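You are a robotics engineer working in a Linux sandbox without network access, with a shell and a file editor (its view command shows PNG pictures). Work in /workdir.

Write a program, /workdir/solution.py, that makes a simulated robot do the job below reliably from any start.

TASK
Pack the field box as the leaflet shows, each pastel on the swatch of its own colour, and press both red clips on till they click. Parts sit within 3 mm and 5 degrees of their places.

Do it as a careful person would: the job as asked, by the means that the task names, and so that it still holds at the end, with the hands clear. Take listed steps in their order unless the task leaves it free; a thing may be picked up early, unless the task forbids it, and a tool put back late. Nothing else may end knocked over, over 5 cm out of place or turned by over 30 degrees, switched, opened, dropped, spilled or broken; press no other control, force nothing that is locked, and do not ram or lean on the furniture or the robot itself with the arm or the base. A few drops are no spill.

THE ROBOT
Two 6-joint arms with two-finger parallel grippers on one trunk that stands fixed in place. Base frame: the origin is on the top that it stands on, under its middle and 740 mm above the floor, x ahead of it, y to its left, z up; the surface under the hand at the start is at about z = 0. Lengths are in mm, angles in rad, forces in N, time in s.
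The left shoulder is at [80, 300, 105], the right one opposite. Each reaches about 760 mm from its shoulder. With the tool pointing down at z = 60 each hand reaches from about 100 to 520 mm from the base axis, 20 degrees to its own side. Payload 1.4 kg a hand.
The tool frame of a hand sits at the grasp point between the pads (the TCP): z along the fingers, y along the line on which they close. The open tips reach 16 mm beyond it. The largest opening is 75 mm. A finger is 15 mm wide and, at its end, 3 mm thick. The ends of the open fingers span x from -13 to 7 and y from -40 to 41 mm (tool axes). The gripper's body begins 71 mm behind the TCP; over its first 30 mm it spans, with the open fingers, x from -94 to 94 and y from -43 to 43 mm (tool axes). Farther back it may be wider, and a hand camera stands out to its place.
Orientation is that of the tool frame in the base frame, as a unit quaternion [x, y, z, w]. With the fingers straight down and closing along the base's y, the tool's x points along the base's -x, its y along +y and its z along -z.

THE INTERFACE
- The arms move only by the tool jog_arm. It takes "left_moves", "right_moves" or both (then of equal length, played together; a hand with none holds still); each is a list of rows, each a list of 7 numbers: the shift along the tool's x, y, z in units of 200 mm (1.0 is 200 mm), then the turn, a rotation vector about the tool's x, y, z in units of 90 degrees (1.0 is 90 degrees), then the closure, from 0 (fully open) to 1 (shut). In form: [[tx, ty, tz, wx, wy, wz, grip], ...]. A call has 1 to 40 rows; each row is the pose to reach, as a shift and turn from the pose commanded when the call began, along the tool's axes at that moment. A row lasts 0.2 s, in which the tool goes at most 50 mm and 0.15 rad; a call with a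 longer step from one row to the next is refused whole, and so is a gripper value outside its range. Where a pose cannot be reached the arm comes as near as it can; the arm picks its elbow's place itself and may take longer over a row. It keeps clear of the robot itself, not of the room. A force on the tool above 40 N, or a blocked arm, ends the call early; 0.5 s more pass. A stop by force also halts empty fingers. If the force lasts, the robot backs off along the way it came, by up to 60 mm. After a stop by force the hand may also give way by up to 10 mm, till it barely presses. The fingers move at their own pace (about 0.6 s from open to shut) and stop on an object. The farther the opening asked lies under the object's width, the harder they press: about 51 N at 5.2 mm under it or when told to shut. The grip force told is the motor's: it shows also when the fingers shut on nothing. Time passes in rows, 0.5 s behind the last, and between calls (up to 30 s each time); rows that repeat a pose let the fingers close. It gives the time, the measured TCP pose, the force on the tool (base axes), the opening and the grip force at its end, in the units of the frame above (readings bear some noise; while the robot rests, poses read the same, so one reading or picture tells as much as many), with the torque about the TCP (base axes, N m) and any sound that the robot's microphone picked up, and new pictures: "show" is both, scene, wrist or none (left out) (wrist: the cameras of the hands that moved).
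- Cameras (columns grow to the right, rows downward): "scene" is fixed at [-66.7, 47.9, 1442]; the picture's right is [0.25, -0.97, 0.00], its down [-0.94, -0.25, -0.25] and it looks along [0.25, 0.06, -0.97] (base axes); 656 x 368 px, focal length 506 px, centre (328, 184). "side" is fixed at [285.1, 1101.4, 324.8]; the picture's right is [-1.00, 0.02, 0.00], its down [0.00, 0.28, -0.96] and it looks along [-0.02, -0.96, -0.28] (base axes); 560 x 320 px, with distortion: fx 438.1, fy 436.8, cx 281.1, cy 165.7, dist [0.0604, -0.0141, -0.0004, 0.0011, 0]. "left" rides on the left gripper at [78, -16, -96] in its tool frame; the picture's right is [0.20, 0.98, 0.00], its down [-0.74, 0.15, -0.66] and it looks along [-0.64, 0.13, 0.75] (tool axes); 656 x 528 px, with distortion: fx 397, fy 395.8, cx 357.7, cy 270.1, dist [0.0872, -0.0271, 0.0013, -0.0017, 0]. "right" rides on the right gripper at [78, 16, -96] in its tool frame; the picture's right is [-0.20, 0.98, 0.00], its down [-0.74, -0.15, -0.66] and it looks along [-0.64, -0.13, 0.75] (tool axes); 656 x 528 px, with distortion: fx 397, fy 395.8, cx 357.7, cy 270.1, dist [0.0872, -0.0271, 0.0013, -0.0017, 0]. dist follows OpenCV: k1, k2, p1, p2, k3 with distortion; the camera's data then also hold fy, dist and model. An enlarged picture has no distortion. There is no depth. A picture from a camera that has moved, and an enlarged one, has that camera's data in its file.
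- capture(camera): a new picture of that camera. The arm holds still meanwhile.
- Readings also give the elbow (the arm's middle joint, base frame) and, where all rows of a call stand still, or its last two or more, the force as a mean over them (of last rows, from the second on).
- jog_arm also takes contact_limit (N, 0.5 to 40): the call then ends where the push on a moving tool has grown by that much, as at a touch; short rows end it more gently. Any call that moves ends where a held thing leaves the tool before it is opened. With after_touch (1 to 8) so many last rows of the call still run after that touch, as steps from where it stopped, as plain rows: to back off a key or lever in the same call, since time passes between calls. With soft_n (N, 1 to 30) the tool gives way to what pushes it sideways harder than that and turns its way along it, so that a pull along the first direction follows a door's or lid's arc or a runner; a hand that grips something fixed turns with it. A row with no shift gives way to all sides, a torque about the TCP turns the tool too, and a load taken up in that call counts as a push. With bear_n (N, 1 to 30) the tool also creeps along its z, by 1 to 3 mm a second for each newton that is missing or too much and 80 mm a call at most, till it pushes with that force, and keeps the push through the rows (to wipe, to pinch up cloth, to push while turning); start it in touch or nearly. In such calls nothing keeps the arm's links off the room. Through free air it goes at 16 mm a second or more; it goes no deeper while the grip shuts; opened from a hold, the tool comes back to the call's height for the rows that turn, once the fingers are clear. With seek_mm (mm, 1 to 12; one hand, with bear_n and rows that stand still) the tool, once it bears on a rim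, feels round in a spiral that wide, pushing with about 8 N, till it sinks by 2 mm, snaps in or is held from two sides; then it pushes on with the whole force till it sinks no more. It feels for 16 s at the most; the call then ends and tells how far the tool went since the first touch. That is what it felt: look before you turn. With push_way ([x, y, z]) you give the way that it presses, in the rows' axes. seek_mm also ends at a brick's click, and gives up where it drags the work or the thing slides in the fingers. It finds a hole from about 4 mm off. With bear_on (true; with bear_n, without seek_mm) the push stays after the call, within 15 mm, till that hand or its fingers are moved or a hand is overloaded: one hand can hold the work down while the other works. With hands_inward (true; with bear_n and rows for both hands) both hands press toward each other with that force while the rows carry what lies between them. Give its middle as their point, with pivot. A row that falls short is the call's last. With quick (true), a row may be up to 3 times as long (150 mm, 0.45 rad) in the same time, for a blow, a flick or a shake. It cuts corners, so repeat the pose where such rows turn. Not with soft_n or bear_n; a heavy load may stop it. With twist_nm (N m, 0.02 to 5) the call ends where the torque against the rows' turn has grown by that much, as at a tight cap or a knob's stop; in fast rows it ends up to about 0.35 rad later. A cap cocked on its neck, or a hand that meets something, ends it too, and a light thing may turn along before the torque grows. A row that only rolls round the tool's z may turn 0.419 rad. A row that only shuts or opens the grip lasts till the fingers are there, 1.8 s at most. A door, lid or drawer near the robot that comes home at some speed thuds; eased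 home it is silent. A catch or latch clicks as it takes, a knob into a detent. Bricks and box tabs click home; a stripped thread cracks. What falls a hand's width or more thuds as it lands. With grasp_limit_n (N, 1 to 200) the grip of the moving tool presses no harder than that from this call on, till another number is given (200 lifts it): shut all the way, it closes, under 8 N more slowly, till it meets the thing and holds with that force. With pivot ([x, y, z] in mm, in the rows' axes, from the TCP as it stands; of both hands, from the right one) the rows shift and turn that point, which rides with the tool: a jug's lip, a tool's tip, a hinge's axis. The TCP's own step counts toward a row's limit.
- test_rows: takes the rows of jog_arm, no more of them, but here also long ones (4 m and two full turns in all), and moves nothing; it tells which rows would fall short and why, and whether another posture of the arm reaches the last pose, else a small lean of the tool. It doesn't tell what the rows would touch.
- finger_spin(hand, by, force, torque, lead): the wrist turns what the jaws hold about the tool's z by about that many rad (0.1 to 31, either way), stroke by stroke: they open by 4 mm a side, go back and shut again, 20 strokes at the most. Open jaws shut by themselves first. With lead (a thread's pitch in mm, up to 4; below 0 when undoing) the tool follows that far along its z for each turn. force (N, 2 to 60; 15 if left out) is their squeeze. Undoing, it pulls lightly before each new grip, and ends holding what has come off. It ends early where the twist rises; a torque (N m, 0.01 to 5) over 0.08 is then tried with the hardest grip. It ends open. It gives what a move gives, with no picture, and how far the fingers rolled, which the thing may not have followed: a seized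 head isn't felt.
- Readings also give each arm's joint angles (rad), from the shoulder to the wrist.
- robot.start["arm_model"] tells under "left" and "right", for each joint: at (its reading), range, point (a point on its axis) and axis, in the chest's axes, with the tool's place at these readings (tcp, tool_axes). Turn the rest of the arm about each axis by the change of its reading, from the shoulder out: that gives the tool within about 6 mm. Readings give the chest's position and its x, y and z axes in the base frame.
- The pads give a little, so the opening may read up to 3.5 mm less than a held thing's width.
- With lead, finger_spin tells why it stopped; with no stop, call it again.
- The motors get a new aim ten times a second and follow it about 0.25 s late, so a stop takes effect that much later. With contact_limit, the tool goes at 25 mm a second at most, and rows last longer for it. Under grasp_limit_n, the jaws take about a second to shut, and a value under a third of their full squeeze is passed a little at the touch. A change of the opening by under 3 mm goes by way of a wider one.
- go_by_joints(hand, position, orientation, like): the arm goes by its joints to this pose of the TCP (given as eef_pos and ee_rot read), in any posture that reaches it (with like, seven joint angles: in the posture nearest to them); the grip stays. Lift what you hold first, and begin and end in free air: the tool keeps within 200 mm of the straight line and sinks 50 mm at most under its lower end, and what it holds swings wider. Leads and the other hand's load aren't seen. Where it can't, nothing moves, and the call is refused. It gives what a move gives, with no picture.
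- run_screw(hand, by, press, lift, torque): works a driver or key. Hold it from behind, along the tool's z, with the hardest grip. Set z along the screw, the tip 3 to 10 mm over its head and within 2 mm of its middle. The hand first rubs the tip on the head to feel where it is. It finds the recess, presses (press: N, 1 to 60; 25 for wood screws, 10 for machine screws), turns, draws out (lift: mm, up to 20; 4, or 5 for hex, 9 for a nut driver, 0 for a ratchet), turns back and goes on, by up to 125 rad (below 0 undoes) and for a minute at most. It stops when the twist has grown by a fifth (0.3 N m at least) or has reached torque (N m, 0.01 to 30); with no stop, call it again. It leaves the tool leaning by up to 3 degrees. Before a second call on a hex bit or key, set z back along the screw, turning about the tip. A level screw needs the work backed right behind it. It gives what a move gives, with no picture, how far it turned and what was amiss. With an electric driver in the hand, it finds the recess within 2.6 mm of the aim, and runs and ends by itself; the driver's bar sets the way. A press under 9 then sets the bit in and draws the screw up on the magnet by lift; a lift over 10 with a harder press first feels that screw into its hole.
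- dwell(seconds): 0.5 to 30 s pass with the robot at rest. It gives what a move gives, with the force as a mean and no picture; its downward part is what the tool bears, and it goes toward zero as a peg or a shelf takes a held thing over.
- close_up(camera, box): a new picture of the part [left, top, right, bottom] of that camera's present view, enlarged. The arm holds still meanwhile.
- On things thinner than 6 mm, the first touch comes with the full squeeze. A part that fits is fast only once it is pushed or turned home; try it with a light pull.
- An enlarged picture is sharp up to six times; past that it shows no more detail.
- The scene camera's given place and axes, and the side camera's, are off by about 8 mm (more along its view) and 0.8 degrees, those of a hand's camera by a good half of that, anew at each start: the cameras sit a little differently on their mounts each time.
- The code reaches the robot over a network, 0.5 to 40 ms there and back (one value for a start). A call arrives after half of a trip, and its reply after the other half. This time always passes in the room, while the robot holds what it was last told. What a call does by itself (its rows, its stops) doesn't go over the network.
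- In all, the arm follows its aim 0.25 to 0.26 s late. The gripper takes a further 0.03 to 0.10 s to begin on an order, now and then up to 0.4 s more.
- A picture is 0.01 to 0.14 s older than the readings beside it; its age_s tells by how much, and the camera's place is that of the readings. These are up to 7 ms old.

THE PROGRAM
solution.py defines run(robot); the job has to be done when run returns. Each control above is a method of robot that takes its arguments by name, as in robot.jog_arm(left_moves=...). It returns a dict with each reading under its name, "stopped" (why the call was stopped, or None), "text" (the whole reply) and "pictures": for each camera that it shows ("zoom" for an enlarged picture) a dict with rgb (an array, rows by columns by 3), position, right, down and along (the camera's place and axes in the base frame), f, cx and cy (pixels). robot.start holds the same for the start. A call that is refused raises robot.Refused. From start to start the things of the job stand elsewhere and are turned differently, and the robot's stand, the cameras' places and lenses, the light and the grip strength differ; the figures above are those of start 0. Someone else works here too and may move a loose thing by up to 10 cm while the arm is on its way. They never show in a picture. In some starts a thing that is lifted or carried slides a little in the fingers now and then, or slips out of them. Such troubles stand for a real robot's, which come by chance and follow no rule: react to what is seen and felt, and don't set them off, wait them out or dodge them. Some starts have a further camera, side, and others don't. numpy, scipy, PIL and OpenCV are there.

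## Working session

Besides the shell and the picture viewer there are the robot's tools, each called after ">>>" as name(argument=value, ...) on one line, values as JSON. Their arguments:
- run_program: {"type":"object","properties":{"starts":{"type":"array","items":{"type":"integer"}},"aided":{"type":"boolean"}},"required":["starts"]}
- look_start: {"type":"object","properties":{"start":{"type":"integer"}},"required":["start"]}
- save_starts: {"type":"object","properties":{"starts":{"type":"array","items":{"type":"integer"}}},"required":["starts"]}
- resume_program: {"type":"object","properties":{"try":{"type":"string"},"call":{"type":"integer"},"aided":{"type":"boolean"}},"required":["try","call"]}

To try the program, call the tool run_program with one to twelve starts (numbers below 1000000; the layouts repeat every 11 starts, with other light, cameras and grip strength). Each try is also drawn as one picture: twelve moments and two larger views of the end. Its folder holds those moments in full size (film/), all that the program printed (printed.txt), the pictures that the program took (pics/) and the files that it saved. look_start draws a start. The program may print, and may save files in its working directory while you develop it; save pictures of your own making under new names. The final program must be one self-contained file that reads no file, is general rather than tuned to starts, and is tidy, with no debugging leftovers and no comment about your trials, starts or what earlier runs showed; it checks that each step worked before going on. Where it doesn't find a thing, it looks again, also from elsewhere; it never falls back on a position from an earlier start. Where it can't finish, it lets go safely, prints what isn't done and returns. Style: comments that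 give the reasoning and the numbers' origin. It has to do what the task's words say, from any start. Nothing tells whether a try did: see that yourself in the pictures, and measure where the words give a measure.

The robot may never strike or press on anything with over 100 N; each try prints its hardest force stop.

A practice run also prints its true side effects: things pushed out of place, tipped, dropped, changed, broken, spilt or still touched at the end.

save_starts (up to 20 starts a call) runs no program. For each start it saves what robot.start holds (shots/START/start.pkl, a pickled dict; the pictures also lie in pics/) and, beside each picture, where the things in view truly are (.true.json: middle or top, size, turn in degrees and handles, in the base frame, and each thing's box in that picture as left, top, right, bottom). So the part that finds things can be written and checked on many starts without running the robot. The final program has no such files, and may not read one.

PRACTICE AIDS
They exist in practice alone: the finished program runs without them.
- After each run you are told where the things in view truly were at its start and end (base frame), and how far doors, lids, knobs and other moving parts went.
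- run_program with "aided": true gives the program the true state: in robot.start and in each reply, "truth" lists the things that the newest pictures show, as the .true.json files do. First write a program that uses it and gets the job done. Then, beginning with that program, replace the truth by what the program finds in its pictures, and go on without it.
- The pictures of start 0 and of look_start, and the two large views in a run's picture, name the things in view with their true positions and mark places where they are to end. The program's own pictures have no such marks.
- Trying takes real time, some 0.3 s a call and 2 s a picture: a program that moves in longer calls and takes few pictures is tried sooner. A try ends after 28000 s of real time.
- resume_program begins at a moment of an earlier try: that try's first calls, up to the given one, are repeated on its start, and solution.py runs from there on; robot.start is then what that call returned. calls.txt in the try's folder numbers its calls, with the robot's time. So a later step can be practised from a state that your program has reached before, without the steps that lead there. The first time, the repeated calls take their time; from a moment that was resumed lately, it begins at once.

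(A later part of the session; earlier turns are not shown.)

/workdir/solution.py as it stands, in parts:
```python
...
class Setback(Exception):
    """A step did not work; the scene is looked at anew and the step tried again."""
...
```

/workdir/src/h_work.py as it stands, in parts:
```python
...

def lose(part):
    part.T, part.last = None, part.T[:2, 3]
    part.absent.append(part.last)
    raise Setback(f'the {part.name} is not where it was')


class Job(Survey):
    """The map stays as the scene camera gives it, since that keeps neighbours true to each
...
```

```bash
cd /workdir; cat src/a_geom.py src/b_kit.py src/g_job.py
```

```text
"""Pack the field box: two dividers, twelve pastels, three covers, two clips.

The scene camera tells roughly where everything lies. The arms' readings are some degrees
off, so each arm is first calibrated on the box, and every grasp and every insertion is then
steered by fitting block models of the parts to the edges in that hand's own picture.
Lengths are in mm, angles in rad unless a name or call says degrees.
"""
import heapq
import itertools

import cv2
import numpy as np
from scipy.optimize import least_squares, linear_sum_assignment
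from scipy.spatial import ConvexHull
from scipy.spatial.transform import Rotation


class Setback(Exception):
    """A step did not work; the scene is looked at anew and the step tried again."""


# ---------------------------------------------------------------- poses (4 x 4 matrices)

def rot(vector):
    return cv2.Rodrigues(np.asarray(vector, float))[0]


def rotvec(R):
    return Rotation.from_matrix(R).as_rotvec()


def pose(place=(0, 0, 0), R=np.eye(3)):
    T = np.eye(4)
    T[:3, :3], T[:3, 3] = R, place
    return T


def turn(x=0, y=0, z=0):
    """A pure turn, given as a rotation vector in degrees."""
    return pose(R=rot(np.radians([x, y, z])))


def inv(T):
    return pose(-T[:3, :3].T @ T[:3, 3], T[:3, :3].T)


def apply(T, points):
    return np.asarray(points, float) @ T[:3, :3].T + T[:3, 3]


def nudge(step):
    """The pose for six numbers: a shift, then a rotation vector."""
    return pose(step[:3], rot(step[3:]))


def gap(A, B):
    """The six numbers that lead from A to B, in A's axes."""
    D = inv(A) @ B
    return np.r_[D[:3, 3], rotvec(D[:3, :3])]


def spread(x, y, z, roll, pitch, yaw):
    """Standard deviations of a pose, given in mm and degrees."""
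    return np.r_[x, y, z, np.radians([roll, pitch, yaw])]


def unit(v):
    return v / (np.linalg.norm(v, axis=-1, keepdims=True) + 1e-9)


def grid(*axes):
    return np.stack(np.meshgrid(*axes, indexing='ij'), -1).reshape(-1, len(axes))


def heading(T):
    return np.degrees(np.arctan2(T[1, 0], T[0, 0]))


def slant(T):
    """By how many degrees T's z axis leans."""
    return np.degrees(np.arccos(np.clip(T[2, 2], -1, 1)))


def levelled(T, like):
    """T's place and heading, with the height and tilt of another pose."""
    return pose((*(T - like)[:2, 3], 0)) @ like @ turn(z=heading(T) - heading(like))


DOWN = turn(y=180)      # the tool with its fingers straight down, closing along y


# ---------------------------------------------------------------- the kit
# Every part is a stack of blocks with its origin in the middle of its underside and x along
# its length. Sizes and colours (sRGB, on a face that looks up) were measured in close-ups.

WALNUT, FOAM, PAPER = (119, 91, 77), (87, 89, 95), (145, 133, 110)
BRASS, PLYWOOD, LIME = (180, 140, 55), (185, 164, 127), (209, 190, 156)
LINING, CLIP_RED, FINGER_GREY = (38, 38, 40), (156, 62, 59), (52, 52, 52)
BOARD, BOARD_TOP = (170, 150, 116), 8           # the board that most of the kit lies on
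PALETTE = {                                     # in the leaflet's order, bay after bay
    'pink': (212, 141, 173), 'red': (186, 50, 56), 'orange': (196, 114, 49),
    'yellow': (212, 186, 50), 'purple': (110, 65, 154), 'blue': (47, 83, 187),
    'teal': (41, 146, 151), 'green': (71, 138, 69), 'black': (41, 41, 44),
    'brown': (107, 70, 51), 'grey': (133, 134, 140), 'white': (218, 218, 215)}

BAY, ROW = 92, 33                               # pitch of the bays (x) and of the pockets (y)
FLOOR, SWATCH, FOAM_TOP, RIM = 8, 12.3, 19.8, 39.8      # heights in the box
POCKETS = grid([-BAY, 0, BAY], ROW * (np.arange(4) - 1.5))


def block(x, y, z, colour, radius=0.3):
    """Low corner, high corner, colour, edge radius. A lone number spans both sides of 0."""
    x, y = ((-v, v) if np.isscalar(v) else sorted(v) for v in (x, y))
    return (x[0], y[0], z[0], x[1], y[1], z[1], *colour, radius)


def box_blocks():
    """The empty box. Its lead-in chamfers (1.5 wide, 3 deep) are modelled as steps."""
    blocks = [block(144, 84, (0, FLOOR), WALNUT)]
    for s in (-1, 1):
        blocks += [block((s * 134.8, s * 144), 84, (FLOOR, RIM - 3), WALNUT),
                   block((s * 136.3, s * 144), 84, (FLOOR, RIM), WALNUT),
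                   block(136.3, (s * 79.3, s * 84), (FLOOR, RIM), WALNUT)]
        for x, u in grid([-BAY / 2, BAY / 2], [-1, 1]):
            blocks.append(block((x + u * 12.9, x + u * 16.8), (s * 84, s * 88), (20, RIM), BRASS))
    for x in (-BAY, 0, BAY):
        low, high = max(x - 42.6, -134.8), min(x + 42.6, 134.8)
        for s in (-1, 1):
            blocks += [block((low, high), (s * 75, s * 79.3), (FLOOR, RIM - 3), WALNUT),
                       block((low + 1.5, high - 1.5), (s * 76.5, s * 79.3), (FLOOR, RIM), WALNUT),
                       block((x + s * 29.2, low if s < 0 else high), 75, (FLOOR, FOAM_TOP), FOAM)]
        ribs = np.r_[-75, grid(POCKETS[:4, 1], [-9.5, 9.5]).sum(1), 75].reshape(-1, 2)
        blocks += [block((x - 29.2, x + 29.2), rib, (FLOOR, FOAM_TOP), FOAM) for rib in ribs]
        blocks.append(block((x - 30, x + 30), 70, (FLOOR, SWATCH - 0.1), FOAM))
    blocks += [block((x - 28, x + 28), (y - 8.7, y + 8.7), (FLOOR, SWATCH), PAPER, 0)
               for x, y in POCKETS]
    return np.array(blocks)


def swatch_colour(part):
    """A swatch is a scribble with about a fifth of the paper showing."""
    return 0.8 * part.mark[6:9] + 0.2 * np.array(PAPER)


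def pastel_blocks(colour):
    return np.array([block(28, 8.5, (0, 17), colour, 1.5)])


BOX = box_blocks()
DIVIDER = np.array([block(78, 3, (0, 30), LIME, 0.4)])
COVER = np.array([block(73.9, 41.9, (0, 9), LINING, 1.5), block(74, 42, (6, 10), PLYWOOD, 0.5),
                  block(22, 7, (10, 28), WALNUT, 1.5)])
CLIP = np.array([block(88.3, 12, (16, 20), CLIP_RED, 0.8), block(25, 6, (20, 34), CLIP_RED, 1.5)]
                + [block((s * 84.8, s * 88.3), 12, (0, 16), CLIP_RED) for s in (-1, 1)])
RACK = np.array([block(86, 16, (0, 11), BOARD)])        # the rails that a divider stands between
BOX_HULL = np.array([block(144, 84, (0, SWATCH), WALNUT)]       # coarse, for keeping clear
                    + [block((s * 134.8, s * 144), 84, (0, RIM), WALNUT) for s in (-1, 1)]
                    + [block(144, (s * 75, s * 86), (0, RIM), WALNUT) for s in (-1, 1)])


class Part:
    """A thing to be packed, what is known of it, and how it is handled.

    seat    its pose in the box when packed
    mark    the block whose top face it is searched by
    hold    the block that the fingers hold it by; `tip`: the fingertips' height on it
    along   how far from the middle it may be held, toward the end that the camera is on
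    entry   how far above its seat it first meets the box
    """

    def __init__(self, kind, name, blocks, seat, mark, hold, tip, along, entry, force):
        self.kind, self.name, self.blocks, self.seat = kind, name, blocks, seat
        self.mark, self.hold, self.tip, self.along = blocks[mark], blocks[hold], tip, along
        self.entry, self.force = entry, force
        # Held by the ends of its handle, a cover or clip lies across the hand's picture, which
        # then shows both of its ends and both walls. Held by the sides, only one end would show.
        self.side = 90 if kind in ('cover', 'clip') else 0
        self.T = None           # where it lies loose, if that is known
        self.last = None        # else where it was lost sight of
        self.absent = []        # where a hand has looked for it in vain
        self.origin = None      # where it lay when it was last taken up
        self.shunned = {}       # extra cost for each arm and side that has failed to take it there
        self.regrips = 0        # how often it has been set down again
        self.misses = 0         # how often it has failed to go in
        self.packed = False


KINDS = 'divider', 'pastel', 'cover', 'clip'     # the leaflet's four steps


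def kit():
    """All parts in the leaflet's order."""
    def across(x, z):
        return pose((x, 0, z)) @ turn(z=90)
    # A divider is held off its middle so that the camera sees one end. A pastel is held by its
    # upper half, which stands out of the foam, and gently, being chalk.
    return ([Part('divider', f'divider {k + 1}', DIVIDER, across(x, FLOOR), 0, 0, 15, (24, 32), RIM - FLOOR, 30)
             for k, x in enumerate((-BAY / 2, BAY / 2))]
            + [Part('pastel', f'{name} pastel', pastel_blocks(colour), pose((x, y, SWATCH)), 0, 0, 8,
                    (0, -9, 9, -17, 17), FOAM_TOP - SWATCH, 15)
               for (name, colour), (x, y) in zip(PALETTE.items(), POCKETS)]
            + [Part('cover', f'cover {k + 1}', COVER, across(x, RIM - 10), 2, 2, 13.5, (0,), 10, 30)
               for k, x in enumerate((-BAY, 0, BAY))]
            + [Part('clip', f'clip {k + 1}', CLIP, across(x, RIM - 16), 0, 1, 22.5, (0,), 16, 45)
               for k, x in enumerate((-BAY / 2, BAY / 2))])


def moved(blocks, T):
    """Blocks after a shift and quarter turns."""
    a, b = apply(T, blocks[:, :3]), apply(T, blocks[:, 3:6])
    return np.c_[np.minimum(a, b), np.maximum(a, b), blocks[:, 6:]]


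def corners(blocks):
    return np.array([list(itertools.product(*zip(b[:3], b[3:6]))) for b in blocks])


def rolled(blocks, angle):
    """The pose of a part that lies rolled over by so many degrees, in its frame when upright."""
    points = apply(turn(x=angle), corners(blocks))
    return pose((0, -points[..., 1].mean(), -points[..., 2].min())) @ turn(x=angle)


def block_gap(points, T, blocks):
    """Distance from the points to the nearest of these blocks; negative inside."""
    p = apply(inv(T), points)[:, None]
    d = np.maximum(blocks[:, :3] - p, p - blocks[:, 3:6])
    return (np.linalg.norm(d.clip(0), axis=2) + d.max(2).clip(max=0)).min()


# The outline of a finger as its camera sees it, from the root over the tip and back along the
# fin: tool x, distance outward from the pad, tool z.
FINGER = np.array([
    (7, 25, -53), (7, 7.9, -13.3), (7, 2.6, 14), (3.1, 2.4, 15.8), (-0.3, 0, 16), (-3.3, 0, 15.3),
    (-6.6, 0, 13.5), (-11.2, 0, 7.1), (-16.1, 0, 2.6), (-20.7, 0.35, -3.3), (-25.6, 0.55, -9),
    (-32, 1.2, -13.6), (-36, 1.3, -20), (-40.7, 1.65, -26), (-46.4, 2, -31.8)])


def finger(points, side, opening):
    return (np.asarray(points, float) + [0, opening / 2, 0]) * [1, side, 1]


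def hand_points(opening):
    """Points on the hand's underside, closer together toward the fingertips."""
    slices = [(15.5, -3, 4, 2.6), (13, -7, 7, 3), (7, -11, 7, 4.2), (2.5, -16, 7, 5), (-3, -21, 7, 6),
              (-9, -26, 7, 7), (-14, -32, 7, 8.2), (-20, -36, 7, 11), (-26, -41, 7, 13.5),
              (-32, -47, 7, 16), (-39, -66, 7, 19), (-46, -85, 7, 22), (-55, -90, 7, 25)]
    side = np.vstack([grid(np.linspace(a, b, int((b - a) / 7) + 2), [0, thick], [z]) for z, a, b, thick in slices])
    body = grid(np.linspace(-96, 20, 9), np.linspace(-45, 45, 7), [-68, -105])
    camera = grid([62, 78, 94], [-30, -15, 0, 15, 30], [-80, -112])
    return np.vstack([finger(side, -1, opening), finger(side, 1, opening), body, camera])


def hand_solids(opening):
    """Convex pieces, as their corners in the tool frame, that block the hand camera's view."""
    tip = np.r_[FINGER[1:10], [(7, 0, 16), (7, 0, -13.3), (-25, 6, -13.3)]]
    root = np.r_[FINGER[:2], FINGER[9:], [(7, 0, -13.3), (7, 0, -60), (7, 25, -60), (-85, 2, -46),
                                          (-85, 25, -55), (-25, 6, -13.3), (-85, 0, -60)]]
    body = grid([-140, -12], [-70, 70], [-58, -150])
    return [finger(p, s, opening) for p in (tip, root) for s in (-1, 1)] + [body]


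# ---------------------------------------------------------------- taking stock

class Survey(Scene):
    """Keeps the scene up to date with the scene camera, and the arms true to it."""

    def __init__(self, robot):
        super().__init__()
        self.robot, self.arms = robot, [Arm(robot, 'left'), Arm(robot, 'right')]
        self.fix = np.eye(4)        # corrects the scene camera's given pose
        self.gauged = False         # whether the hands have measured the box's height and tilt

    def photograph(self, low, high, enlarged=True):
        """A plan of a region, from close-ups that have about the plan's own resolution."""
        picture = self.robot.capture(camera='scene')['pictures']['scene']
        whole = View.of(picture, self.fix @ camera_pose(picture))
        points = grid(*np.linspace(low, high, 30).T, [Plan.LEVEL])
        reach = np.min([np.linalg.norm(points - arm.base, axis=1) for arm in self.arms], 0)
        pixels = whole.project(points[whole.sees(points) & (reach < 620)])
        full = np.array(whole.valid.shape[::-1])
        size = full * min(Plan.PIXEL * whole.focal[0] / whole.T[2, 3], 1)
        first, span = pixels.min(0), np.ptp(pixels, axis=0)
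        count, views = np.ceil(span / (size - 6)), [whole]
        for index in grid(*map(np.arange, count)) if enlarged else []:
            corner = (first + span * (index + 0.5) / count - size / 2).clip(0, full - size)
            if ((pixels > corner) & (pixels < corner + size)).all(1).sum() > 3:
                reply = self.robot.close_up(camera='scene', box=[int(v) for v in (*corner, *(corner + size))])
                views.append(View.of(reply['pictures']['zoom'], whole.T))
        return Plan(views, low, high)

    def find_box(self, plan):
        """From straight above the box's height and tilt hardly show, so they stay as a hand has
        measured them unless others fit clearly better; far better, if the box has not been moved."""
        blocks = np.vstack([BOX, self.contents()])
        guesses = [T for _, T in plan.rectangles(np.array(block(144, 84, (0, RIM), WALNUT)), 5)]
        if self.box is not None:    # its ends look alike, and nobody turns it by a quarter turn
            guesses = [T @ turn(z=180 * (T[:3, 0] @ self.box[:3, 0] < 0)) for T in guesses]
        fit = max((fit_blocks([plan], blocks, T, spread(3, 3, 4, 2, 2, 1), reach=5) for T in guesses),
                  key=lambda f: f.support)
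        for T in [] if self.box is None else [self.box, levelled(fit.T, self.box)]:
            level = fit_blocks([plan], blocks, T, spread(3, 3, 0.2, 0.1, 0.1, 1))
            pixels = plan.project([B[:3, 3] for B in (self.box, level.T, fit.T)])
            stayed = self.gauged and np.ptp(pixels, axis=0).max() < 5
            if level.support > max(fit.support - (0.3 if stayed else 0.1), 0.5):
                fit = level
                break
        if fit.support < 0.5:
            raise Setback('the box is not in sight')
        self.box = fit.T

    def read_swatches(self):
        """Turn the box's frame the leaflet's way round, and seat each pastel on its swatch.
        Where the colours leave a doubt of under two deviations, the leaflet decides."""
        pastels = [p for p in self.parts if p.kind == 'pastel']
        seen = np.array(swatch_colours(self.plan, self.box))
        costs = colour_distance(seen[:, None], np.array([swatch_colour(p) for p in pastels]))
        if np.trace(costs[::-1]) < np.trace(costs):
            self.box, costs = self.box @ turn(z=180), costs[::-1]
        order = linear_sum_assignment(costs - 2 * np.eye(len(pastels)))[1]
        first = self.parts.index(pastels[0])
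        for k, (x, y) in enumerate(POCKETS):
            self.parts[first + k] = pastels[order[k]]
            pastels[order[k]].seat = pose((x, y, SWATCH))

    def follow_box(self, plan):
        """Find the box anew, and with it whatever lies loose in it."""
        riders, before = [p for p in self.parts if self.in_box(p)], self.box
        self.find_box(plan)
        for part in riders:
            part.T = self.box @ inv(before) @ part.T
        for arm in self.arms:
            arm.box = self.box

    def survey(self, kinds=('cover', 'clip', 'divider', 'pastel'), wide=False):
        """Swing the arms out of view and find the box and the loose parts, big ones first so
        that their handles are not taken for pastels. The kit lies mostly to the left."""
        self.arms[0].rest(2.3)
        self.arms[1].rest()
        if self.box is None or wide:
            self.find_box(self.photograph((-20, -800), (740, 800), enlarged=False))
        middle, half = (0, 920) if wide else (self.box[1, 3] * 0.5 + 100, 640)
        self.plan = self.photograph((-160 if wide else -20, middle - half), (740, middle + half))
        self.follow_box(self.plan)
        if kinds:
            self.plan.rule_out(self.box, BOX_HULL)
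        for kind in kinds:
            parts = [p for p in self.parts if p.kind == kind and not p.packed and not self.in_box(p)]
            for part, T in zip(parts, sightings(self.plan, parts) if parts else []):
                if T is not None:       # else a hand will look where it was last seen
                    part.T = T
                    self.plan.rule_out(T, part.blocks)
        self.racks = self.racks or [p.T for p in self.parts if p.kind == 'divider' and p.T is not None]
        self.plan.map_clutter()

    def viewpoints(self, arm, count):
        """Readings from which this hand sees much of the box, as unlike each other as can be.
        The arm is not calibrated yet and may be 30 mm off, so they keep 45 mm clear."""
        points = apply(self.box, grid(np.linspace(-140, 140, 9), np.linspace(-80, 80, 5), [FOAM_TOP]))
        options = []
        for x, y, z, yaw, lean, tilt in grid(np.arange(-160, 161, 80), np.arange(-240, 241, 80), [115, 150],
                                             [-60, -30, 0, 30, 60], [0, -20], [-12, 0, 12]):
            place = np.r_[self.box[:2, 3] + [x, y], z]
            out = place - arm.base
            T = pose(place) @ turn(z=np.degrees(np.arctan2(out[1], out[0]))) @ turn(x=tilt, y=lean) @ turn(z=yaw) @ DOWN
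            q = arm.joints(T, 0.1)
            if q is not None and np.hypot(*out[:2]) > 150:
                p = apply(inv(T @ arm.mount), points)       # the fingers fill the picture's lower half
                seen = (abs(p[:, 0]) < 0.7 * p[:, 2]) & (abs(p[:, 1] / p[:, 2] + 0.3) < 0.35) & (p[:, 2] > 0)
                options.append((seen.mean(), q))
        most = max((share for share, _ in options), default=0)
        options = [q for share, q in sorted(options, key=lambda o: -o[0]) if share > 0.6 * most
                   and self.room(arm.body(q, 75)[::3]) > 45]
        chosen = options[:1]
        while len(chosen) < min(count, len(options)):
            chosen.append(max(options, key=lambda q: np.linalg.norm((q - chosen) * [2, 3, 3, 2, 2, 0.7], axis=1).min()))
        return chosen[:1] + sorted(chosen[1:], key=lambda q: q[5])

    def solve_offsets(self, sights, guess, doubt):
        """The joints' offsets and the box's pose that explain all (arm, readings, box in the
        camera's frame). Play and sag leave some 2 mm and 0.4 degrees unexplained."""
        def misfit(x):
            box = guess @ nudge(x[12:])
            for arm, offsets in zip(self.arms, x[:12].reshape(2, 6)):
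                arm.offsets = offsets
            return np.concatenate([x[:12] / 0.04, x[12:] / doubt] + [
                gap(box, arm.tool(q) @ arm.mount @ seen) / spread(2, 2, 2, 0.4, 0.4, 0.4) for arm, q, seen in sights])
        scale = np.r_[[0.01] * 12, 3, 3, 3, [0.01] * 3]
        x = least_squares(misfit, np.zeros(18), x_scale=scale, loss='soft_l1', f_scale=2).x
        misfit(x)
        self.box = guess @ nudge(x[12:])

    def calibrate(self, looks):
        """Let both hands look at the box from several postures. That gives each joint's offset,
        each camera's mount and exposure, and the error in the scene camera's pose."""
        self.survey(kinds=())
        self.read_swatches()
        before, sights, doubt = self.box, [], spread(20, 20, 8, 2, 2, 1.5)
        for arm, count in zip(self.arms, (looks + 1, looks)):       # the left arm has more to do
            pictures, gains = [self.robot.start['pictures'][arm.name]], []
            arm.open_to(75)
            for q in self.viewpoints(arm, count):
                arm.travel(q, look=True)
                pictures.append(arm.reply['pictures'][arm.name])
                view = arm.view()
                T = match_box(view, self.box, self.box_in_colour(), spread(25, 25, 15, 3, 3, 3) / (2 if gains else 1))
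                view = View.of(pictures[-1], view.T, camera_gain(view, T))
                view.hide(arm.tool(), hand_solids(75))
                fit = fit_blocks([view], BOX, T, spread(2, 2, 5, 2, 2, 1), reach=5)
                if fit.support > 0.6:
                    gains.append(camera_gain(view, fit.T))
                    sights.append((arm, arm.read, inv(view.T) @ fit.T))
                    self.solve_offsets(sights, before, doubt)
            if len(gains) < 2 or not arm.fit_mount(pictures):
                raise Setback(f'the {arm.name} hand does not see the box or its own fingers')
            arm.gain = np.median(gains, 0)
            arm.rest()
        self.solve_offsets(sights, before, doubt)
        if slant(self.box) < 2.5:       # so nothing is under it: it lies on the board
            lying, doubt = pose((0, 0, BOARD_TOP)), spread(20, 20, 0.7, 0.1, 0.1, 1.5)
        else:                           # its lowest corner is on the board or the table
            low = apply(self.box, corners(BOX)[0])[:, 2].min()
            lying, doubt = pose((0, 0, BOARD_TOP / 2 - low)) @ self.box, spread(20, 20, 2, 1, 1, 1.5)
        self.solve_offsets(sights, levelled(before, lying), doubt)
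        true, self.box = self.box, before
        self.find_box(self.photograph(before[:2, 3] - 280, before[:2, 3] + 280))
        if np.linalg.norm(self.box[:2, 3] - before[:2, 3]) > 5:
            raise Setback('the box was moved meanwhile')
        middle = (0, 0, FOAM_TOP)
        change = pose(apply(true, middle)) @ turn(z=heading(true) - heading(before)) @ pose(-apply(before, middle))
        self.fix, self.box, self.gauged = change @ self.fix, true, True
```

```bash
cd /workdir; python3 - <<'E'
p='src/h_work.py'
s=open(p).read()
old='''def lose(part):
    part.T, part.last = None, part.T[:2, 3]
    part.absent.append(part.last)
    raise Setback(f'the {part.name} is not where it was')


'''
assert old in s
s=s.replace(old,'')
old2='''            lose(part)
'''
new2='''            part.T, part.last = None, part.T[:2, 3]
            part.absent.append(part.last)
            raise Setback(f'the {part.name} is not where it was')
'''
assert s.count(old2)==1
s=s.replace(old2,new2)
open(p,'w').write(s)
E
./build.sh final; python3 -m pyflakes solution.py 2>&1 | head; cp solution.py dev/cand_045.py; rm -rf dev/src_045; cp -r src dev/src_045
```

```text
2090 solution.py
python3.13: No module named pyflakes
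```

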